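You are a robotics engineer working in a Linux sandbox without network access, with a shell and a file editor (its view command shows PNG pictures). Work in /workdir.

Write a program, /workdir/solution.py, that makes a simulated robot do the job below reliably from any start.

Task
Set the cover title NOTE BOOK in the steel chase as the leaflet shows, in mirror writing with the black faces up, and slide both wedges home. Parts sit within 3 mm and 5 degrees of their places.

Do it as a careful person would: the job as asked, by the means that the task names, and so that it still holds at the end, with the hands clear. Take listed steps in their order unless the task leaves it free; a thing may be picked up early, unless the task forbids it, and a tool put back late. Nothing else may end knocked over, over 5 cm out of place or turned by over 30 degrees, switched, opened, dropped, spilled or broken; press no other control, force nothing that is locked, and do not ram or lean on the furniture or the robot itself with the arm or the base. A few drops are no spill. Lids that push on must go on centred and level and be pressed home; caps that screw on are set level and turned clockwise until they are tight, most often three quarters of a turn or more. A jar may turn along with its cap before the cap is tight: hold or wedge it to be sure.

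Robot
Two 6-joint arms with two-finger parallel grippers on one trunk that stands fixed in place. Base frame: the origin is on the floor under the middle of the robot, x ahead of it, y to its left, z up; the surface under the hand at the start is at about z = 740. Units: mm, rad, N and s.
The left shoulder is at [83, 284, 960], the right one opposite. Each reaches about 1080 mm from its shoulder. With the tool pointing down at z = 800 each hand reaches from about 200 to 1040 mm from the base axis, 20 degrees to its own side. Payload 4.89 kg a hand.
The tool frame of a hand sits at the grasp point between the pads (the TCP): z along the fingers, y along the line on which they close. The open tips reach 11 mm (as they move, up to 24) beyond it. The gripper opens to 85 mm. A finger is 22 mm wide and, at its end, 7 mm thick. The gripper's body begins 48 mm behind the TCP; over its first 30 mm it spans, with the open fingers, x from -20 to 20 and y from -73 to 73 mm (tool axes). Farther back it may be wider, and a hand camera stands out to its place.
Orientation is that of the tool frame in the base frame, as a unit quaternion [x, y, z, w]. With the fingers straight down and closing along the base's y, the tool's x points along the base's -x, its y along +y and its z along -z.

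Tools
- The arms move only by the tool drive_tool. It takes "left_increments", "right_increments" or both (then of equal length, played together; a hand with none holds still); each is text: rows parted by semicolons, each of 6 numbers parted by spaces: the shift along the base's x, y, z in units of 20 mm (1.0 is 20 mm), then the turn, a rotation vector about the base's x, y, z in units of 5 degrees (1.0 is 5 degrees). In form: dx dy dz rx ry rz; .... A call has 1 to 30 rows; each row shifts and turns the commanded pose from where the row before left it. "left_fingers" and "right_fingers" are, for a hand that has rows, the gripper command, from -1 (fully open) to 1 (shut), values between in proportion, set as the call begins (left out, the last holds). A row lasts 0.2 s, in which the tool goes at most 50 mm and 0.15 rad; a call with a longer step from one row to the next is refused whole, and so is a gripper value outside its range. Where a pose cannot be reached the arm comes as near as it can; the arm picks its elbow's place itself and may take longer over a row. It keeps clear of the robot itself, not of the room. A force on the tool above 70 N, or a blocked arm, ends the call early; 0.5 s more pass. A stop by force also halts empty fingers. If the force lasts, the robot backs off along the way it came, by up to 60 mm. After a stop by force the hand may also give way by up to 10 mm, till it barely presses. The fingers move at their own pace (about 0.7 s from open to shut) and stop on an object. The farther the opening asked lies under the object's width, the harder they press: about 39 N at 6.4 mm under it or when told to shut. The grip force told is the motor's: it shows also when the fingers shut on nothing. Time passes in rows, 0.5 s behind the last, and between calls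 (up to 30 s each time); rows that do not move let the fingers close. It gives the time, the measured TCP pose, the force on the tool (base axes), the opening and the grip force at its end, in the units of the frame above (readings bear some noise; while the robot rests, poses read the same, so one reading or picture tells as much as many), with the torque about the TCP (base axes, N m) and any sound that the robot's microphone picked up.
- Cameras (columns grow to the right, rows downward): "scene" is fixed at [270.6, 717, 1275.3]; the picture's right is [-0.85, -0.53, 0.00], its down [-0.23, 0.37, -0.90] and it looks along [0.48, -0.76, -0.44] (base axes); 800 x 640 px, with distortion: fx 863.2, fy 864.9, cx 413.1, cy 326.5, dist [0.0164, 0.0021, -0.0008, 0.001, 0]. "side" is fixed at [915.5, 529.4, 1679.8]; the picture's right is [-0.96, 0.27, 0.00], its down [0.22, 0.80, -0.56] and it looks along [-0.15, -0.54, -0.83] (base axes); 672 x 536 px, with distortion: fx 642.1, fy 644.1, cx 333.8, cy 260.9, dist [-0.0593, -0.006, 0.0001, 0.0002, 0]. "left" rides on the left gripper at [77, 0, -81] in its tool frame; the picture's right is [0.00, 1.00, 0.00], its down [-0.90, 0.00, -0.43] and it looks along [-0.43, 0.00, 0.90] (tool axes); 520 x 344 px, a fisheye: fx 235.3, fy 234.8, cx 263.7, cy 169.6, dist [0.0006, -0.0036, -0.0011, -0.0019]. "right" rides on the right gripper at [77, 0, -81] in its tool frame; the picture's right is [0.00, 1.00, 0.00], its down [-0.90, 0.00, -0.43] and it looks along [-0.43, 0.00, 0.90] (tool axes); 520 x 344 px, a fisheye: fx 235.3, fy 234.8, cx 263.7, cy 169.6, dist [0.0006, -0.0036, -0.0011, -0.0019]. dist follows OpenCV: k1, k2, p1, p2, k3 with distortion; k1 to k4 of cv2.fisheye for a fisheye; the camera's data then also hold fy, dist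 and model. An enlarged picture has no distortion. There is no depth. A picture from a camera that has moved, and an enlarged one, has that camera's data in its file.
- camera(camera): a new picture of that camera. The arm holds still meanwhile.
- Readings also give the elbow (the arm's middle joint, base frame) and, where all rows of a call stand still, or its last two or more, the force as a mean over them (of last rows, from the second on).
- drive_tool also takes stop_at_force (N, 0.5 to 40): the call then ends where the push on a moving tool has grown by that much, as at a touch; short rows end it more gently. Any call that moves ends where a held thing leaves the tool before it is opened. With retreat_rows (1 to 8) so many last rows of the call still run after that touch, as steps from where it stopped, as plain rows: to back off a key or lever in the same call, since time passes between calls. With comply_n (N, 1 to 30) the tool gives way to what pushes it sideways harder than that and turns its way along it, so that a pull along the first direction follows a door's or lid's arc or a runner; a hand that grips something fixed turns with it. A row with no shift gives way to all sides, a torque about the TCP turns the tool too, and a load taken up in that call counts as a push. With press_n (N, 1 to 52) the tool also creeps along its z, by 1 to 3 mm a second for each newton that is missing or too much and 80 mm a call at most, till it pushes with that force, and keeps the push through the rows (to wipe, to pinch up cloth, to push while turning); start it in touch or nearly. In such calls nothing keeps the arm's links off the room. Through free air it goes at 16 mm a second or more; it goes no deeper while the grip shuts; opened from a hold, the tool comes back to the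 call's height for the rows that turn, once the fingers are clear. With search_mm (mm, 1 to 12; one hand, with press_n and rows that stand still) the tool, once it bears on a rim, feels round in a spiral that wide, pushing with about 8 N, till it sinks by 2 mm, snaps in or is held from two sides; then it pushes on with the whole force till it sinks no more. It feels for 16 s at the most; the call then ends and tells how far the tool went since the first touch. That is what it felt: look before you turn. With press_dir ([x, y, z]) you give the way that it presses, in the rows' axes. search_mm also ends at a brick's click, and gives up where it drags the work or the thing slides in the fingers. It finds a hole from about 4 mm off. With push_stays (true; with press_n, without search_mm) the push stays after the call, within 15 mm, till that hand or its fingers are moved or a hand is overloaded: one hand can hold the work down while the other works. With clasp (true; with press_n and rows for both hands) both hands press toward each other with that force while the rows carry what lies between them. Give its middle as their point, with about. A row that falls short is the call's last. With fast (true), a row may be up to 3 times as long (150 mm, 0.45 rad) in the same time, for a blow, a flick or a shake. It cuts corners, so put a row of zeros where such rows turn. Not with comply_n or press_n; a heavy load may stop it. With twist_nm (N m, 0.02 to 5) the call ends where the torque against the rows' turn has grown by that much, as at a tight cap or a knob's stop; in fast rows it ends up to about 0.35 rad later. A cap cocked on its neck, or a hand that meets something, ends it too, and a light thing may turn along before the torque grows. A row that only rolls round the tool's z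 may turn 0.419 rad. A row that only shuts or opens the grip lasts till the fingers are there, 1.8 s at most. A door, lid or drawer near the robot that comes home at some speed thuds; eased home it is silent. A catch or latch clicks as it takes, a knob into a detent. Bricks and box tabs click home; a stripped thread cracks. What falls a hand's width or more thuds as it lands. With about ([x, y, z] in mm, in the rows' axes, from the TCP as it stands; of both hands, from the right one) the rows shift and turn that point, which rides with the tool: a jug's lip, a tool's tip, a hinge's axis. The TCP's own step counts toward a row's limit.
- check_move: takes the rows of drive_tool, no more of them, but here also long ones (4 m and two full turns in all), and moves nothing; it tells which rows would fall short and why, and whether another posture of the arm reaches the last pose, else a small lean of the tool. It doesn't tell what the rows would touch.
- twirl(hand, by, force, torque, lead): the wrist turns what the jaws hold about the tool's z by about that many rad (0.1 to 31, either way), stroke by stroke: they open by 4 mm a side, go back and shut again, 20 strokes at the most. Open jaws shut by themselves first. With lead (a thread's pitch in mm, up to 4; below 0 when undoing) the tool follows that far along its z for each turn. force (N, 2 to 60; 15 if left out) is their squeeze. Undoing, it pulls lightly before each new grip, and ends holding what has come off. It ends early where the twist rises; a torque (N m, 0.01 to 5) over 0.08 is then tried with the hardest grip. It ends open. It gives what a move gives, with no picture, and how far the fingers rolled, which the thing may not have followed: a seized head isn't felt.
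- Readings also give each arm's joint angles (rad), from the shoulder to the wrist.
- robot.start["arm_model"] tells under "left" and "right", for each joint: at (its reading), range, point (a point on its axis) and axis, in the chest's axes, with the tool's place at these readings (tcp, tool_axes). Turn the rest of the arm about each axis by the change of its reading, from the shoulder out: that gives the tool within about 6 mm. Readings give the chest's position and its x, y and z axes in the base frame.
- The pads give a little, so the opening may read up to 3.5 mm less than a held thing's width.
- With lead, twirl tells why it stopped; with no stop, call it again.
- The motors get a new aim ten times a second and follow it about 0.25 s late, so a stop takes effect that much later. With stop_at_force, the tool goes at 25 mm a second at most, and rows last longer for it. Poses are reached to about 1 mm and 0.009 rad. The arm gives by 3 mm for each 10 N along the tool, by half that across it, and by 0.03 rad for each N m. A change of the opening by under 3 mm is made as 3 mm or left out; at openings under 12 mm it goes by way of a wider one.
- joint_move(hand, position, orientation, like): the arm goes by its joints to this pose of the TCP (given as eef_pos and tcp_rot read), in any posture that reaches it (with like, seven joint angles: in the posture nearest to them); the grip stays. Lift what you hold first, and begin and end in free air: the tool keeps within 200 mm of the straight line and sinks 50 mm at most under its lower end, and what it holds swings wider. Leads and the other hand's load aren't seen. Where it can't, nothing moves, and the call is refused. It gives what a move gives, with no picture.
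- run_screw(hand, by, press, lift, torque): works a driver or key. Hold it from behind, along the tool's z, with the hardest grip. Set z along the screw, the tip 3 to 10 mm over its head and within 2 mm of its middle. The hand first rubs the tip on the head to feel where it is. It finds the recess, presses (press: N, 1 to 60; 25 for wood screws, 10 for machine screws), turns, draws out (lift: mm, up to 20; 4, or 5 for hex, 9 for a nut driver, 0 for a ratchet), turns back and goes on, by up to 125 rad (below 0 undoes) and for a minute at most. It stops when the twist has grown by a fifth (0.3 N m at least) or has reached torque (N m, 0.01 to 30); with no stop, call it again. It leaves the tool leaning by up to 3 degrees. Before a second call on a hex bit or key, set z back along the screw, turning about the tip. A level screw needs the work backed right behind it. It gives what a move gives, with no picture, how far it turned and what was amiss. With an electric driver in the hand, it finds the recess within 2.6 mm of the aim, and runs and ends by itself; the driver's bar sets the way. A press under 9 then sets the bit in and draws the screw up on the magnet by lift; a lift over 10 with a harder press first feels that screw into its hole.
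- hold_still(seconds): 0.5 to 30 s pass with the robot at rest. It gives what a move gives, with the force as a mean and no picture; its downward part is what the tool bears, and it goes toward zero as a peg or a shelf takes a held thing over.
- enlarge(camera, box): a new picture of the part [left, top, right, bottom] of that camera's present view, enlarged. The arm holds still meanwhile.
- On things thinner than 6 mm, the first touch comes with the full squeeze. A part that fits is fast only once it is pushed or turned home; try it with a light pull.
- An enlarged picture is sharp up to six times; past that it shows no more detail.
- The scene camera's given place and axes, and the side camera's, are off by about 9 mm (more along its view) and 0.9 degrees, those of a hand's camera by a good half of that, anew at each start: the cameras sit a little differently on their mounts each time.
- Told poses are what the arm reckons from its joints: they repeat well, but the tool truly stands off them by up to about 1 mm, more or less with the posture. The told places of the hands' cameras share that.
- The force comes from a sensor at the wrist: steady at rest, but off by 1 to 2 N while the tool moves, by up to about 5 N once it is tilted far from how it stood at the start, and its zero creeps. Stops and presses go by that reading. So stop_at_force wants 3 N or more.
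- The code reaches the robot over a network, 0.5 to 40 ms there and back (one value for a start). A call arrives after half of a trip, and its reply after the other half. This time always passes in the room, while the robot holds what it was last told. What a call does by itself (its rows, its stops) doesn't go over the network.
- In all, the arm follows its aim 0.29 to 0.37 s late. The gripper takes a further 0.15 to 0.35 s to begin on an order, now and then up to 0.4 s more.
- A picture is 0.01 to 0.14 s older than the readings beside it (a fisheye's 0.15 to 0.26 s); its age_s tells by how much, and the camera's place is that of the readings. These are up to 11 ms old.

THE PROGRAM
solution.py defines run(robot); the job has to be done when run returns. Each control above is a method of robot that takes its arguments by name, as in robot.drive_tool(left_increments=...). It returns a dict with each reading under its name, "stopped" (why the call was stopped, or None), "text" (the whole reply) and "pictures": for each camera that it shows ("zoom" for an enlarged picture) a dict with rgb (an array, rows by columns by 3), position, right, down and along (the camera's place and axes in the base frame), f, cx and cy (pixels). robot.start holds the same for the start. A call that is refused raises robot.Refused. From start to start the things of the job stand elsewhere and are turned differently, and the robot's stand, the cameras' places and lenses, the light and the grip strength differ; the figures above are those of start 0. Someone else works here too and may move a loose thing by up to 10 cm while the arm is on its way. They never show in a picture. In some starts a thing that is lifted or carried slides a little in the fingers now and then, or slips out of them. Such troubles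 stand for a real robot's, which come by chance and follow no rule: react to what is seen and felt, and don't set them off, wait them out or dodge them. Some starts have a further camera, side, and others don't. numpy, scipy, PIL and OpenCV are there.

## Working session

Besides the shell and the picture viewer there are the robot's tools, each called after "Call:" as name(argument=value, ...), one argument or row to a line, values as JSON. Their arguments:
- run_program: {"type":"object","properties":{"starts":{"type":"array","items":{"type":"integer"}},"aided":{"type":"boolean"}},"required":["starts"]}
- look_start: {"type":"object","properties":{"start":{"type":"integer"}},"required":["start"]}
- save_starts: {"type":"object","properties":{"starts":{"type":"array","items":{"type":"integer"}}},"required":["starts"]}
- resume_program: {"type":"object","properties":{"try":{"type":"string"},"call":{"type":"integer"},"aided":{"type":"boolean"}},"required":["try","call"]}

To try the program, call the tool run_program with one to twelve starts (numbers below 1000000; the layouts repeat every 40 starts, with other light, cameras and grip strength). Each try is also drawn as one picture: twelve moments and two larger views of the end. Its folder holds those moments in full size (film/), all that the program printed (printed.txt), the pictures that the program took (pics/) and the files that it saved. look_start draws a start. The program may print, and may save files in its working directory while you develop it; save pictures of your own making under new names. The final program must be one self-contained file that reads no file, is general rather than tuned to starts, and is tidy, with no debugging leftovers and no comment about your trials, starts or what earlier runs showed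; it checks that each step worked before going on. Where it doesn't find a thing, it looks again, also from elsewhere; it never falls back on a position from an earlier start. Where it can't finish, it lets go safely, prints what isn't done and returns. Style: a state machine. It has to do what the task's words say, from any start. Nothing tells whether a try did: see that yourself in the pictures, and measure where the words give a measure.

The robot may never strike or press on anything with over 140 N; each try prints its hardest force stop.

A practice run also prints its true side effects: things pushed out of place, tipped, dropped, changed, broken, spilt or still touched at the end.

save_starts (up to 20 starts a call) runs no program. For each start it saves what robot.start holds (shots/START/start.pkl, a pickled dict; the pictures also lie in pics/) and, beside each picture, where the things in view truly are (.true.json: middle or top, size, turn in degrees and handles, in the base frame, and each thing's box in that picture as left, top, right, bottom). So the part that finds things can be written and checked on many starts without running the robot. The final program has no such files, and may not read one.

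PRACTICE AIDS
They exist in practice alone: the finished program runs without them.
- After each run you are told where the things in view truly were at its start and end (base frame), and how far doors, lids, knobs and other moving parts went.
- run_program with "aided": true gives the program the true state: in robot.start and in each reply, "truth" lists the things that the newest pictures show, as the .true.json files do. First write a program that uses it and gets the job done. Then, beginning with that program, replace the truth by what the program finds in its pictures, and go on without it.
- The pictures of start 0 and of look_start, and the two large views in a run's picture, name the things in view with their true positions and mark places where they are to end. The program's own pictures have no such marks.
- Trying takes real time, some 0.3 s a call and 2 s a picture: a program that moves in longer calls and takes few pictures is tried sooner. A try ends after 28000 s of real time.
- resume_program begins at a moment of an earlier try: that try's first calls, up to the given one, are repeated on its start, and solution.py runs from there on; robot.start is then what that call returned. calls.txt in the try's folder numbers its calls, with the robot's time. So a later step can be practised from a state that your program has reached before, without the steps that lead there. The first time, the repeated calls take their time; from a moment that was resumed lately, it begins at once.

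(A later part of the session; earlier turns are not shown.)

```bash
cd /workdir; cat src/f_arm.py src/g_grips.py
```

```text
# ---------------------------------------------------------------- the arms

SHOULDERS = {"left": np.array([60.0, 420.0, 960.0]), "right": np.array([60.0, -420.0, 960.0])}
PARKED = {"left": pose((540, 440, 1090), DOWN), "right": pose((540, -470, 1090), DOWN)}
WIDEST = 85.0
FINGER = 22.0
RELEASE = 5.0  # how much wider than a part the fingers open to leave it in the chase


class Trouble(Exception):
    """A step did not go as planned."""


def tip_reach(opening):
    """How far the fingertips stand beyond the TCP; they swing on links."""
    return np.sqrt(57.0 ** 2 - ((opening - 13.5) / 2) ** 2) - 33.7


def finger_thickness(from_tip):
    return min(7 + 0.2 * from_tip, 12.0)


def make_hand():
    """Points on the hand: x, y, z in the tool's frame, and how they follow the shut and the open fingers."""
    rows = []
    for side, x, up in itertools.product((-1, 1), np.linspace(-11, 11, 5), (0, 4, 9, 15, 23, 36)):
        rows += [(x, side * out * finger_thickness(up), -up, side * (1 - out), side * out, 1) for out in (0, 0.5, 1)]
    rows += [(x, side * 28, -46, 0, side, 1) for side in (-1, 1) for x in (-16, 0, 16)]
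    body = [box_corners((-24, 0, 24), np.linspace(-76, 76, 7), (-46, -80)),
            box_corners((62, 100), (-19, 19), (-68, -108)), box_corners((-60,), (-28, 0, 28), (-60, -118))]
    body += [np.column_stack([50 * COMPASS[::4], np.full(10, z)]) for z in (-70, -125, -180)]
    return np.array(rows + [(*point, 0, 0, 0) for point in np.concatenate(body)])


HAND = make_hand()
BALL = 66 * unit(np.array([p for p in box_corners((-1, 0, 1), (-1, 0, 1), (-1, 0)) if p.any()]))


def hand_points(shut, opening):
    """Points of the hand with its fingers anywhere between two openings, or a stack of such."""
    shut, opening = (np.asarray(width, float)[..., None] for width in np.broadcast_arrays(shut, opening))
    y = HAND[:, 1] + (HAND[:, 3] * shut + HAND[:, 4] * opening) / 2
    return np.stack([np.broadcast_to(HAND[:, 0], y.shape), y, HAND[:, 2] + HAND[:, 5] * tip_reach(shut)], axis=-1)


def way_out(tools):
    """The steepest direction in which the open fingers slide off a part."""
    closing = tools[..., :3, 1]
    return unit(UP - closing * closing[..., 2:])


class Arm:
    """One arm with its hand and camera."""

    def __init__(self, robot, side):
        self.robot, self.side, self.reading = robot, side, robot.start
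        self.shoulder = SHOULDERS[side]
        self.lens = robot.start["pictures"][side]
        self.mount = inverse(self.tool) @ camera_pose(self.lens)
        self.camera = Camera()
        self.load = None  # corners of what it holds, in the tool's frame
        self.width = None

    @property
    def tool(self):
        rotation = Rotation.from_quat(self.reading[self.side + "_tcp_rot"]).as_matrix()
        return pose(self.reading[self.side + "_eef_pos"], rotation)

    @property
    def opening(self):
        return float(self.reading[self.side + "_opening"])

    # -- what it can reach

    def bearing(self, points):
        """Direction from the shoulder in degrees, and level distance."""
        out = points - self.shoulder
        return np.degrees(np.arctan2(out[..., 1], out[..., 0])), np.hypot(out[..., 0], out[..., 1])

    def wrist(self, tools):
        """For a stack of tool poses: the joints of the wrist, and the mm of reach left over (below 0: none)."""
        outward = 1 if self.side == "left" else -1
        along = tools[:, :3, 2]
        last = tools[:, :3, 3] - 242 * along
        bearing, far = self.bearing(last)
        pan = np.radians(bearing) + outward * np.arcsin(134 / np.maximum(far, 135))
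        sideways = np.column_stack([-np.sin(pan), np.cos(pan), 0 * pan])
        link = np.cross(along, sideways)
        middle = last - 100 * unit(link)
        first = middle + outward * 134 * sideways
        rolled_over = (tools[:, :3, 0] * unit(link)).sum(axis=1) > np.cos(np.radians(16))
        awkward = rolled_over | (np.linalg.norm(link, axis=1) < 0.35) | (far < 300) | (outward * last[:, 1] < -230)
        spare = 808 - np.linalg.norm(first - self.shoulder, axis=1)
        return np.stack([last, middle, first], axis=1), np.where(awkward, -1000, spare)

    def clearance(self, terrain, tools, points):
        """The margin that these points of the tool and the wrist keep at each pose; -1 if none, or out of reach."""
        joints, spare = self.wrist(tools)
        result, within = np.full(len(tools), -1.0), spare >= 0
        if within.any():
            balls = (joints[within][:, :, None] + BALL).reshape(within.sum(), -1, 3)
            carried = apply(tools[within], points if points.ndim == 2 else points[within])
            result[within] = terrain.clearance(np.concatenate([carried, balls], axis=1))
        return result

    def drawn_in(self, tool):
        """The pose, moved towards the shoulder if it lies too far out."""
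        inward = unit((self.shoulder - tool[:3, 3]) * [1, 1, 0])
        for _ in range(4):
            spare = self.wrist(tool[None])[1][0]
            if -500 < spare < 3:
                tool = shifted(tool, inward * (6 - spare))
        return tool

    # -- moving

    def between(self, start, end, step=35.0):
        """Poses in a line to the end, a row apart, that turn the way on which the wrist does not roll over."""
        leans, headings = [], []
        for tool in (start, end):
            lean = Rotation.align_vectors([tool[:3, 2]], [-UP])[0]
            bearing = self.bearing(tool[:3, 3])[0]
            leans.append(lean.as_rotvec(degrees=True))
            headings.append(bearing + wrap(yaw_of(lean.as_matrix().T @ tool[:3, :3] @ DOWN) - bearing))
        turning = np.linalg.norm(leans[1] - leans[0]) + abs(headings[1] - headings[0])
        count = int(max(distance(start, end) / step, turning / 7.5)) + 1
        shares = np.arange(1, count + 1)[:, None] / count
        rotations = (Rotation.from_rotvec(leans[0] + shares * (leans[1] - leans[0]), degrees=True)
                     * Rotation.from_rotvec(UP * (headings[0] + shares * (headings[1] - headings[0])), degrees=True))
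        positions = start[:3, 3] + shares * (end[:3, 3] - start[:3, 3])
        return np.array([pose(p, r @ DOWN) for p, r in zip(positions, rotations.as_matrix())])

    def through(self, stations, step=35.0):
        ends = [self.tool, *stations]
        legs = [self.between(a, b, step) for a, b in zip(ends, ends[1:]) if not np.allclose(a, b)]
        return np.concatenate(legs or [ends[-1][None]])

    def drive(self, path, opening=None, **options):
        """Takes the tool through these poses, a row each. Tells whether it was stopped."""
        if opening is not None:
            options[self.side + "_fingers"] = float(np.clip(1 - 2 * opening / WIDEST, -1, 1))
        for first in range(0, len(path), 30):
            poses = np.concatenate([[self.tool], path[first:first + 30]])
            turns = Rotation.from_matrix(poses[1:, :3, :3] @ poses[:-1, :3, :3].transpose(0, 2, 1))
            rows = np.hstack([np.diff(poses[:, :3, 3], axis=0) / 20, turns.as_rotvec(degrees=True) / 5]).round(5)
            options[self.side + "_increments"] = ";".join(" ".join(f"{v + 0:.5f}" for v in row) for row in rows)
            self.reading = self.robot.drive_tool(**options)
            if self.load is not None and self.opening < self.width - 4:
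                self.load = None
                raise Trouble("the part slipped out of the fingers")
            if self.reading["stopped"]:
                return True
        return False

    def move(self, *stations, opening=None, step=35.0):
        """Goes through free air, and comes to rest."""
        path = self.through(stations, step)
        stopped = self.drive(np.concatenate([path, path[-1:]]), opening)
        if stopped or distance(self.tool, path[-1]) > 6 or angle_between(self.tool, path[-1]) > 3:
            raise Trouble("the arm did not get there: " + str(self.reading["stopped"]))

    def feel(self, goal, force, slow=10.0):
        """Goes straight on, the last mm slowly, until it meets this force. Tells whether it did."""
        start = self.tool
        rest = distance(start, goal) - slow
        brisk = shifted(goal, unit(start[:3, 3] - goal[:3, 3]) * slow)
        path = [self.between(start, brisk, 4.5), self.between(brisk, goal, 1.2)] if rest > 1 else \
            [self.between(start, goal, 1.2)]
        return self.drive(np.concatenate(path), stop_at_force=force)

    def fingers(self, opening):
        if opening > 0:
            self.load = None
        self.drive([self.tool], opening)

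    def route(self, terrain, goal, opening, level, detours, shunned=None):
        """Stations of a short free way to a pose, or None. It avoids passing over the shunned outline."""
        points = hand_points(*sorted([self.opening, opening]))
        if self.load is not None:
            points = np.concatenate([points, self.load, (self.load[:, None] + self.load).reshape(-1, 3) / 2])
        ends = np.array([self.tool, goal])
        at_ends = self.clearance(terrain, ends, points)
        best, least = None, np.inf
        for height in (0, 100, 150, 230, 330):
            raised = [self.drawn_in(shifted(end, UP * max(level + height - end[2, 3], 0))) for end in ends]
            turning = self.between(*raised, step=1e3)
            halfway = turning[(len(turning) - 1) // 2][:3, :3]
            for detour in (None, *detours):
                aside = [] if detour is None else [pose([*detour[:2], max(p[2, 3] for p in raised)], halfway)]
                stations = [raised[0], *aside, raised[1], goal]
                length = sum(distance(a, b) for a, b in zip([self.tool] + stations, stations))
                if length >= least:
                    continue
                path = self.through(stations, 12.0)
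                if shunned is not None:
                    length += 400 * any(depth_inside(shunned, p) > 0 for p in path[:, :3, 3])
                near_end = np.linalg.norm(path[:, None, :3, 3] - ends[:, :3, 3], axis=2) < 30
                needed = np.where(near_end, np.minimum(at_ends, 3), 8).min(axis=1)
                if length < least and (self.clearance(terrain, path, points) >= needed).all():
                    best, least = stations, length
        return best

    # -- looking

    def viewpoints(self, terrain, target, away):
        """Free poses of the tool from which the camera sees the target from so far away."""
        bearing = self.bearing(target)[0]
        tools = []
        for lean, heading in itertools.product((0, 16, 32), range(-120, 121, 30)):
            rotation = turn("z", bearing) @ turn("y", -lean) @ turn("z", heading) @ DOWN
            for across, down in itertools.product((-0.4, 0, 0.4), (-0.25, -0.08, 0.1)):
                seen = apply(self.mount, away * unit(np.array([across, down, 1])))
                tools.append(pose(target - rotation @ seen, rotation))
        tools = np.array(tools)
        eyes = apply(tools, self.mount[None, :3, 3])
        sight = target + np.linspace(0.3, 1, 8)[:, None] * (eyes - target)
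        free = self.clearance(terrain, shifted(tools, -10 * UP), hand_points(0, WIDEST)) >= 8
        return tools[free & (terrain.clearance(sight) >= 5) & (self.wrist(tools)[1] > 5)]

    def look(self, target, radius):
        """An enlarged picture of what lies within the radius of a point."""
        local = apply(inverse(self.tool @ self.mount), target)
        off_axis = np.arctan2(np.hypot(*local[:2]), local[2])
        middle = np.array([self.lens["cx"], self.lens["cy"]]) + self.lens["f"] * off_axis * unit(local[:2])
        half = self.lens["f"] * np.arctan(radius / np.linalg.norm(local))
        size = np.array(self.lens["rgb"].shape[1::-1]) - 1
        box = np.concatenate([np.clip(middle - half, 0, size - 40), np.clip(middle + half, 40, size)])
        reply = self.robot.enlarge(camera=self.side, box=[round(edge) for edge in box])
        inner, tip = self.opening / 2 - 1, tip_reach(self.opening)
        hand = [box_corners((-12, 12), (s * inner, s * (inner + 14)), (tip - 42, tip + 1)) for s in (-1, 1)]
        hand += [box_corners((-16, 16), (s * (inner - 6), s * 73), (-78, tip - 37)) for s in (-1, 1)]
        hand += [] if self.load is None else [self.load]
        return View(reply["pictures"]["zoom"], self.camera, [apply(self.tool, solid) for solid in hand])
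# ---------------------------------------------------------------- planning grips

OPPOSITE_FACES = ((0, 1), (2, 4), (3, 5))
STEEPEST = 62.0  # degrees that the tool may lean


class Grips:
    """Ways to hold a part: tool poses in the part's frame, widths, and how good each is."""

    def __init__(self, tools, widths, merits):
        self.tools, self.widths, self.merits = tools, widths, merits

    def __getitem__(self, chosen):
        return Grips(self.tools[chosen], self.widths[chosen], self.merits[chosen])

    def __len__(self):
        return len(self.widths)


def grips_between(kind, first, second):
    """The grips with the pads on these two faces, at every pitch and depth."""
    closing = unit(kind.normals[first] - kind.normals[second])
    forward = np.eye(3)[0 if first == 0 else 2]
    plane = np.array([forward, np.cross(closing, forward)])
    faces = kind.solid[np.array(kind.FACES)[[first, second]]]
    shared = cv2.intersectConvexConvex(*(hull(face @ plane.T) for face in faces))[1][:, 0]
    low, high = shared.min(axis=0), shared.max(axis=0)
    spots = box_corners(*(np.arange(a + 0.75, b, 1.5) for a, b in zip(low, high)), [0])[:, :2]
    spots = spots[[depth_inside(shared, spot) > 0 for spot in spots]]
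    sides = [(face[0] - spots @ plane) @ normal / (closing @ normal)
             for face, normal in zip(faces, kind.normals[[first, second]])]
    tips = box_corners(*(np.linspace(a - 4, b + 4, 15 if b - a < 40 else 23) for a, b in zip(low, high)), [0])[:, :2]
    tools, widths, merits = [], [], []
    for pitch in np.radians(np.arange(0, 360, 15)):
        along = np.array([np.cos(pitch), np.sin(pitch)])
        offsets = spots - tips[:, None]
        under = (np.abs(offsets @ along + 17) < 17) & (np.abs(offsets @ [-along[1], along[0]]) < FINGER / 2)
        for tip, covered in zip(tips, under):
            area = covered.sum() * 1.5 ** 2
            if area < 35:
                continue
            width, middle = (sides[0] - sides[1])[covered].max(), (sides[0] + sides[1])[covered].mean() / 2
            if width > WIDEST - 15:
                continue
            z = along @ plane
            position = tip @ plane + middle * closing - tip_reach(width) * z
            if ((kind.solid - position) @ z).min() < -42:
                continue
            lever = np.linalg.norm(spots[covered].mean(axis=0))
            for y in (closing, -closing):
                tools.append(pose(position, np.column_stack([np.cross(y, z), y, z])))
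                widths.append(width)
                merits.append(1.5 * np.sqrt(min(area / 260, 1)) - 0.012 * lever - 0.003 * width)
    return tools, widths, merits


@functools.cache
def grips_of(kind):
    columns = zip(*(grips_between(kind, *pair) for pair in OPPOSITE_FACES))
    return Grips(*(np.array(sum(column, [])) for column in columns))


@functools.cache
def turnovers(kind):
    """For each face: the faces that one grip can turn it onto, and how many such turns the part is from upright."""
    def can_turn(a, b):
        axis = np.cross(kind.normals[a], kind.normals[b])
        return np.linalg.norm(axis) > 0.9 and np.ptp(kind.solid @ unit(axis)) < WIDEST - 15 and kind.stands_on(b)

    onto = [[b for b in range(6) if can_turn(a, b)] for a in range(6)]
    steps = [0 if kind.upright(pose(rotation=kind.resting(face))) else 9 for face in range(6)]
    for _ in range(4):
        steps = [min([steps[a]] + [steps[b] + 1 for b in onto[a]]) for a in range(6)]
    return onto, steps


def ways_to_pick(arm, terrain, part, grips):
    """Of these grips the ones that get at the part, their merits counting the room; and the openings to come with."""
    tools = part.place @ grips.tools
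    spare = np.minimum(*(arm.wrist(shifted(tools, rise * UP))[1] for rise in (0, 30)))
    tips = apply(tools, hand_points(grips.widths, grips.widths)[:, HAND[:, 2] == 0][:, :30])
    possible = (lean_of(tools) < STEEPEST) & (spare >= 0) & (terrain.clearance(tips) >= 0)
    grips, tools, spare = grips[possible], tools[possible], spare[possible]
    rooms = []
    for gap in (7.0, 4.0):
        points = hand_points(grips.widths, grips.widths + 2 * gap)
        clear = [arm.clearance(terrain, shifted(tools, rise * way_out(tools)), points) for rise in (0, 18)]
        rooms.append(np.minimum(np.minimum(*clear), gap - 2))
    room = np.maximum(*rooms)
    grips.merits = grips.merits + 0.45 * np.sqrt(np.maximum(room, 0)) - 0.008 * lean_of(tools) \
        + 0.01 * np.minimum(spare, 25)
    openings = grips.widths + np.where(rooms[0] >= rooms[1], 14, 8)
    return grips[room >= 0], openings[room >= 0]


def ways_to_land(arm, terrain, chase, slot, grips):
    """Yields (index of grip, merit, pose of the part as it lands, pose after the slide) for setting it in the chase."""
    kind = slot.kind
    underside = along_outline(kind.corners[4:], 14) + 6 * UP
    for landing, twin in itertools.product(slot.landings, kind.symmetries):
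        places = chase @ landing @ twin, chase @ slot.slid(landing) @ twin
        chosen = np.flatnonzero(lean_of(places[0] @ grips.tools) < (8 if len(grips) > 1 else 25))
        own_room = terrain.clearance(apply(chase @ landing, underside)[None])[0]
        if own_room < 0 or not len(chosen):
            continue
        some = grips[chosen]
        points = hand_points(some.widths, some.widths + RELEASE)
        down, slid = (arm.clearance(terrain, place @ some.tools, points) for place in places)
        merits = some.merits + 0.35 * np.sqrt(np.clip(np.minimum(down, own_room), 0, 3)) \
            + 0.35 * np.sqrt(np.clip(slid, 0, 2)) - 0.8 * (slid < 0)
        for index, merit in zip(chosen[down >= 0], merits[down >= 0]):
            yield index, merit, *places


def way_to_rest(arm, terrain, kind, face, grips, spots):
    """The best (index of grip, pose of the part) for laying it on this face at one of these spots, or None."""
    rest = pose(rotation=kind.resting(face))
    rest = shifted(rest, -kind.lowest(rest) * UP)
    tools = rest @ grips.tools
    lowest = apply(tools, hand_points(grips.widths, grips.widths + 10))[..., 2].min(axis=1)
    merits = grips.merits + 0.3 * np.sqrt(np.clip(lowest - 1.5, 0, 4)) - 0.008 * lean_of(tools)
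    order = [i for i in np.argsort(-merits) if lowest[i] > 2 and lean_of(tools[i]) < STEEPEST]
    by_attitude = {tuple(tools[i, :3, :3].round(1).ravel()): i for i in order[::-1]}
    onto, steps = turnovers(kind)
    next_axis = np.cross(kind.normals[face], kind.normals[min(onto[face], key=steps.__getitem__)])
    for index in sorted(by_attitude.values(), key=lambda i: -merits[i]):
        places = np.array([flat(*spot, yaw) @ rest for spot in spots for yaw in range(0, 360, 15)])
        tools = places @ grips.tools[index]
        points = hand_points(grips.widths[index], grips.widths[index] + 10)
        free = np.minimum(arm.clearance(terrain, tools, points), arm.clearance(terrain, shifted(tools, 10 * UP), points) - 8)
        free = (free >= 0) & (arm.wrist(shifted(tools, 50 * UP))[1] > 10)
        cost = np.repeat(np.arange(len(spots)), 24) * 0.15 + 0.5 * tools[:, 0, 0] + 0.5 * np.abs(tools[:, 0, 2])
        cost += (steps[face] > 0) * 2 * np.abs(places[:, 1, :3] @ next_axis)
        if free.any():
            return index, places[np.where(free, cost, np.inf).argmin()]
    return None


def way_to_push(arm, terrain, chase, slot, way):
    """Where the shut fingers begin and end a push of the slot's part, and how far it has to go; or None.

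    They push with their narrow, upright sides, as low as they can so that the part does not tip.
    """
    across = np.cross(UP, way)
    outline = along_outline(apply(slot.place, slot.kind.corners[4:]), 60)
    travel, middle = slot.short_of_home(way), slot.place[:3, 3] @ across
    options = []
    for height, offset, heading in itertools.product((3.0, WALL + 2.3), np.arange(-12, 12.1, 1.0), (0, 180)):
        aside = np.abs(outline @ across - middle - offset)
        behind = outline[aside < 7] @ way
        bearing = outline[aside < 7][behind < behind.min() + 3] @ across if len(behind) else [0]
        if np.ptp(bearing) < 3.5 or height > 0.8 * np.ptp(outline @ way) and height > WALL:
            continue
        start = ((outline[aside < 11] @ way).min() - FINGER / 2 - 3.5) * way + (middle + offset) * across
        rotation = turn("z", heading + np.degrees(np.arctan2(way[1], way[0]))) @ DOWN
        length = 3.5 + (min(travel, 20) if height > WALL else travel)
        options.append((chase @ pose(start + (height + tip_reach(0)) * UP, rotation), length,
                        -0.08 * abs(offset) - 1.5 * (height > WALL)))
    if not options:
        return None
    starts, lengths, merits = map(np.array, zip(*options))
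    direction = chase[:3, :3] @ way
    room = np.min([arm.clearance(terrain, shifted(starts, np.outer(share * (lengths - 4), direction)), hand_points(0, 0))
                   for share in (0, 0.5, 1)], axis=0)
    merits += 0.5 * np.sqrt(np.clip(room, 0, 2)) + 0.2 * starts[:, :3, 0] @ arm.tool[:3, 0]
    if room.max() < 0:
        return None
    best = np.where(room >= 0, merits, -np.inf).argmax()
    return starts[best], shifted(starts[best], direction * lengths[best]), lengths[best] >= travel
```

```bash
cd /workdir; head -n 290 src/h_job.py
```

```text
# ---------------------------------------------------------------- the job

RIM_TO_CHASE = pose((-CHASE_INSIDE[0] / 2, CHASE_INSIDE[1] / 2, -WALL))
CARRY_HEIGHT = 45.0  # of a carried part's underside over the board
GOOD_RATING = 0.55


class Part:
    """A loose part: at first a patch of some material, and once inspected a kind with a pose."""

    def __init__(self, material, outline, middle, area):
        self.material, self.outline, self.middle, self.area = material, outline, middle, area
        self.kind = self.place = None
        self.moved = False
        self.failures = 0

    def lies(self, kind, place):
        self.kind, self.place = kind, place
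        self.middle, self.outline = place[:3, 3], apply(place, kind.solid)

    def sure(self):
        """Whether its kind is beyond doubt; a letter has to show its face for that."""
        return self.kind is not None and (self.kind.glyph is None or self.kind.upright(self.place))

    def radius(self):
        return np.linalg.norm(self.outline - self.middle, axis=1).max()

    def roofs(self):
        return [at_height(self.outline, self.middle[2] + 12)] if self.kind is None else self.kind.roofs(self.place)


class Workshop:
    """What is known about the table, and the ways to learn more."""

    def __init__(self, robot):
        self.arms = {side: Arm(robot, side) for side in SHOULDERS}
        self.arm = None  # the one at work; the other is parked
        self.level = TABLE + BOARD
        self.site = self.rim = None
        self.slots, self.loose = make_slots(), []

    @property
    def chase(self):
        return self.rim @ RIM_TO_CHASE

    def filled(self):
        return [slot for slot in self.slots if slot.place is not None]

    def chase_outline(self, size=CHASE_OUTSIDE):
        return apply(self.rim, at_height(np.array(rectangle(*size)), 0))

    def in_chase(self, point):
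        return depth_inside(self.chase_outline(), point) > 0

    def terrain(self, without=None):
        outer, inner = self.chase_outline(), self.chase_outline(CHASE_INSIDE)
        roofs = self.site.roofs() + [inner - WALL * UP]
        roofs += [np.array([outer[i - 1], outer[i], inner[i], inner[i - 1]]) for i in range(4)]
        roofs += [roof for part in self.loose if part is not without for roof in part.roofs()]
        roofs += [roof for slot in self.filled() if slot is not without
                  for roof in slot.kind.roofs(self.chase @ slot.place)]
        return Terrain(self.level - BOARD, roofs)

    # -- getting about

    def use(self, side):
        if self.arm not in (None, self.arms[side]):
            self.travel(PARKED[self.arm.side], WIDEST)
        self.arm = self.arms[side]
        return self.arm

    def arm_for(self, point):
        right, left = (self.arms[side].bearing(point)[1] for side in ("right", "left"))
        return self.use("right" if right < max(850, left) and point[1] < 150 else "left")

    def travel(self, goal, opening=None, terrain=None):
        """Takes the working hand to a pose, clear of all that is known."""
        arm, stations = self.arm, [goal]
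        if self.site is not None:
            detours = [*self.chase_outline(CHASE_OUTSIDE + 20), (self.site.leaflet[0] - 170, goal[1, 3])]
            forme = apply(self.chase, at_height(np.array(rectangle(190, 110)) + [65, -25], 0))
            stations = arm.route(terrain or self.terrain(), goal, arm.opening if opening is None else opening,
                                 self.level, detours, None if arm.load is None else forme)
            if stations is None:
                raise Trouble("no free way")
        arm.move(*stations, opening=opening, step=40 if arm.load is None else 28)

    def view_of(self, target, radius, away, earlier=(), variety=45.0, slant=24.0):
        """A picture of a point from a handy place that differs from those of the earlier views by up to variety."""
        arm, terrain = self.arm, self.terrain()
        tools = np.concatenate([arm.viewpoints(terrain, target, away * farther) for farther in (1, 1.3)])
        if not len(tools):
            raise Trouble("no place to look from")
        cameras = tools @ arm.mount
        sights, lengths = unit(cameras[:, :3, 3] - target), np.linalg.norm(cameras[:, :3, 3] - target, axis=1)

        def degrees_off(directions, direction):
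            return np.degrees(np.arccos(np.clip(directions @ direction, -1, 1)))

        apart = np.full(len(tools), variety)
        for view in earlier:
            turned = degrees_off(cameras[:, :3, 0], view.told[:3, 0])
            apart = np.minimum(apart, degrees_off(sights, unit(view.eye - target)) + 0.3 * turned * (variety > 60))
        cost = 0.8 * np.abs(degrees_off(sights, UP) - slant) + 0.25 * lean_of(tools) + 0.3 * (lengths - away) - apart
        cost += 0.04 * degrees_off(tools[:, :3, 0], arm.tool[:3, 0]) + 0.04 * degrees_off(tools[:, :3, 0], -np.eye(3)[0])
        self.travel(tools[cost.argmin()], None if arm.load is not None else WIDEST, terrain)
        return arm.look(target, radius)

    # -- finding things

    def overview(self, shift):
        """Pictures of the whole work place from high up."""
        views = []
        for side, rows in (("left", (250,)), ("right", (0, -235, -470))):
            arm, own = self.use(side), []
            for row, y in enumerate(rows):
                for x, lean in ((617, 0), (800, 15))[::-1 if row % 2 else 1]:
                    self.travel(pose((x - abs(shift), y + shift, 1040), turn("y", -lean) @ DOWN), WIDEST)
                    eye = (arm.tool @ arm.mount)[:3, 3]
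                    own.append(arm.look(eye - 370 * turn("y", -lean - 11) @ UP, 215))
            if arm.camera.board_colour is None and not arm.camera.balance(own):
                raise Trouble("the board is not to be seen")
            views += own
        return views

    def take_stock(self, views):
        """Brings the list of loose parts in line with these views."""
        in_forme = [apply(self.chase @ slot.place, slot.kind.solid) for slot in self.filled()]
        steel = [np.concatenate([self.chase_outline(), self.chase_outline() - (WALL + FLOOR) * UP])]
        for material in PART_MATERIALS:
            seen = []
            for view in views:
                ignored = view.paint(in_forme + steel * (material == "lead"), 4)
                for outline, middle, area, whole in blobs(view, material, self.level + 12, ignored):
                    if self.site.may_hold_part(middle) and area < (1500 if material == "lead" else 9000):
                        part = Part(material, view.on_plane(outline, middle[2]), middle, area)
                        seen.append((whole + unit(view.eye - middle)[2], part))

            def gone(part):
                in_sight = any(v.shows(part.outline).all() and unit(v.eye - part.middle)[2] > 0.75 for v in views)
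                there = any(depth_inside(part.outline, other.middle) > -10 for _, other in seen)
                return part.material == material and in_sight and not there and not self.in_chase(part.middle)

            self.loose = [part for part in self.loose if not gone(part)]
            for _, part in sorted(seen, key=lambda s: -s[0]):
                if all(depth_inside(other.outline, part.middle) < -4 for other in self.loose):
                    self.loose.append(part)

    def find_chase(self):
        """Finds the chase again after it was not seen where it stood."""
        views = []
        for _ in range(3):
            views.append(self.view_of(self.rim[:3, 3], 240, 330, views, slant=15))
            for guess in (spot_chase(views, self.rim[2, 3]), self.rim):
                rim = guess if guess is None else fit_rim(views, guess, (12, 4, 2))
                if rim is not None:
                    self.rim = facing_like(rim, yaw_of(self.rim))
                    return
        raise Trouble("the chase is not to be found")

    def identify(self, part):
        """Looks at a part from several sides for its kind and pose. Tells whether that worked."""
        self.arm_for(part.middle)
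        in_forme = [apply(self.chase @ slot.place, slot.kind.solid) for slot in self.filled()]
        levels = [0, BOARD] + [BOARD + FLOOR, BOARD + FLOOR + WALL] * self.in_chase(part.middle)
        levels = np.array(levels) + self.level - BOARD
        expected = (part.kind, part.place) if part.moved else None
        middle, radius = part.middle, part.radius() + 22
        views, sightings = [], []
        while len(views) < 5:
            views.append(self.view_of(middle, radius, 140 + 0.8 * radius, views, slant=24 if len(views) < 2 else 36))
            view, pixel = views[-1], views[-1].project(middle)
            found = blobs(view, part.material, middle[2], view.paint(in_forme, 2))
            blob = max(found, key=lambda b: depth_inside(b[0], pixel), default=None)
            if blob is None or depth_inside(blob[0], pixel) < -15 * view.scale(middle):
                return False
            outline, middle, _, whole = blob
            if not whole:
                radius = min(radius * 1.3, 130)
                continue
            sightings.append((view, outline))
            if len(sightings) < 2:
                continue
            kind, place, rating = recognise(part.material, sightings, levels, expected)
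            face_shown = max(unit(v.eye - place[:3, 3]) @ place[:3, 2] for v, _ in sightings) > 0.3
            if rating > GOOD_RATING and (kind.glyph is None or face_shown) or rating > 0.45 and len(sightings) > 3:
                part.lies(kind, place)
                self.loose = [other for other in self.loose
                              if other is part or depth_inside(part.outline, other.middle) < -3]
                return True
        return False

    def locate(self, slot, view, sure):
        """Measures where a slot's part lies in the chase; if not sure of it, anywhere on its way home. Gives the rating."""
        kind, chase = slot.kind, self.chase
        cover = [apply(chase @ other.place, other.kind.solid) for other in self.filled()
                 if other.kind.height > kind.height + 0.5]
        cover = [np.maximum(solid, [-np.inf, -np.inf, chase[2, 3] + kind.height]) for solid in cover]
        evidence = Evidence(kind, [view], (chase @ slot.place)[:3, 3], top_only=True, cover=cover)
        swing = 120 / kind.size.max()
        results = [evidence.climb(chase @ slot.place, (2, 2, 0, 0, 0, swing), chase[:3, :3])]
        if not sure:
            way = (slot.home - slot.place)[:3, 3] / 2
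            results.append(evidence.climb(chase @ slot.home, (2.5, 2.5, 0, 0, 0, swing), chase[:3, :3]))
            results.append(evidence.climb(chase @ shifted(slot.place, way), (*(np.abs(way[:2]) + 5), 0, 0, 0, 6 + swing),
                                          chase[:3, :3], first=1500))
        place, rating = max(results, key=lambda r: r[1])
        slot.place = inverse(chase) @ place
        return rating

    def resting_spots(self, terrain, part):
        """Free spots on the board or the table before it, in easy reach of the right hand; the best first."""
        points = box_corners(np.arange(420, self.site.leaflet[0] - 70, 15), np.arange(-480, 121, 15), [0])
        points = points[[depth_inside(self.site.table, point) > 30 for point in points]]
        points[:, 2] = terrain.heights.ravel()[terrain.cells(points)]
        room = np.maximum(terrain.room(points, self.level), terrain.room(points, self.level - BOARD))
        room -= np.linalg.norm(part.kind.size) / 2
        far = self.arms["right"].bearing(points)[1]
        cost = 0.15 * np.linalg.norm(points - part.middle, axis=1) - 2 * np.minimum(room, 70) \
            + 0.1 * np.linalg.norm(points - self.rim[:3, 3], axis=1) + 0.5 * np.abs(far - np.clip(far, 520, 720))
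        usable = (room > 18) & (far > 430) & (far < 820)
        spots = []
        for point in points[usable][np.argsort(cost[usable])]:
            if len(spots) < 10 and all(np.linalg.norm(point - spot) > 60 for spot in spots):
                spots.append(point)
        return spots


def facing_like(rim, yaw):
    """The chase is the same both ways round: the way that is nearer to this yaw."""
    return rim if abs(wrap(yaw_of(rim) - yaw)) <= 90 else rim @ flat(0, 0, 0, 180)


class Job(Workshop):
    """The state machine. Each state does one step, checks it and returns the next state."""

    def __init__(self, robot):
        super().__init__(robot)
        self.slot = None      # the slot being filled
        self.part = None      # the part being handled
        self.grip = None      # how it is held, as one of Grips
        self.opening = None   # with which the fingers come to it
        self.face = None      # the face to lay it down on; None if it goes into the chase
        self.goal = None      # its pose as it lands, and after the slide in the chase
        self.shove = None     # the slot and the direction of the next push
        self.calibrated = False
        self.surveys = self.troubles = 0

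    def begin(self):
        for side in ("right", "left"):
            self.arm = self.arms[side]
            self.travel(PARKED[side], WIDEST)
        return self.survey

    def survey(self):
        """Finds the chase, the site and the loose parts."""
        self.surveys += 1
        if self.surveys > 6:
            return self.give_up
        views = self.overview((0, 50, -40)[(self.surveys - 1) % 3])
        if not self.calibrated:
            rim, site = spot_chase(views, self.level + FLOOR + WALL), Site.spot(views, self.level)
            if rim is None or site is None:
                return self.survey
            self.rim, self.site = facing_like(rim, -90), site
            self.calibrate(views)
            self.site = Site.spot(views, self.level) or site
        self.loose = [part for part in self.loose if part.sure() and not part.failures]
        self.take_stock(views)
        return self.choose

    def calibrate(self, survey_views):
        """Feels the height of the chase's floor, and fits both hand cameras to the chase's rim."""
        arm = self.use("right")
        touch = pose(self.rim[:3, 3] + (tip_reach(0) - WALL) * UP, DOWN)
        self.travel(shifted(touch, 50 * UP), 0)
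        touched = arm.feel(shifted(touch, -15 * UP), 4, slow=22)
        floor = arm.tool[2, 3] - tip_reach(0)
        arm.move(shifted(touch, 50 * UP))
        if not touched:
            raise Trouble("the chase's floor was not felt")
        self.rim[2, 3] = floor + WALL
        for side, count in (("left", 5), ("right", 6)):
            self.use(side).camera.error = np.eye(4)
            views = []
            for index in range(count):
                views.append(self.view_of(self.rim[:3, 3], 135, (230, 330)[index % 2], views, variety=90, slant=18))
            self.arm.views = views
        rim = fit_rim(self.arms["right"].views, self.rim, (14, 5, 2), calibrate=True)
        by_left = rim if rim is None else fit_rim(self.arms["left"].views, rim, (14, 5, 2), calibrate=True, known=True)
```

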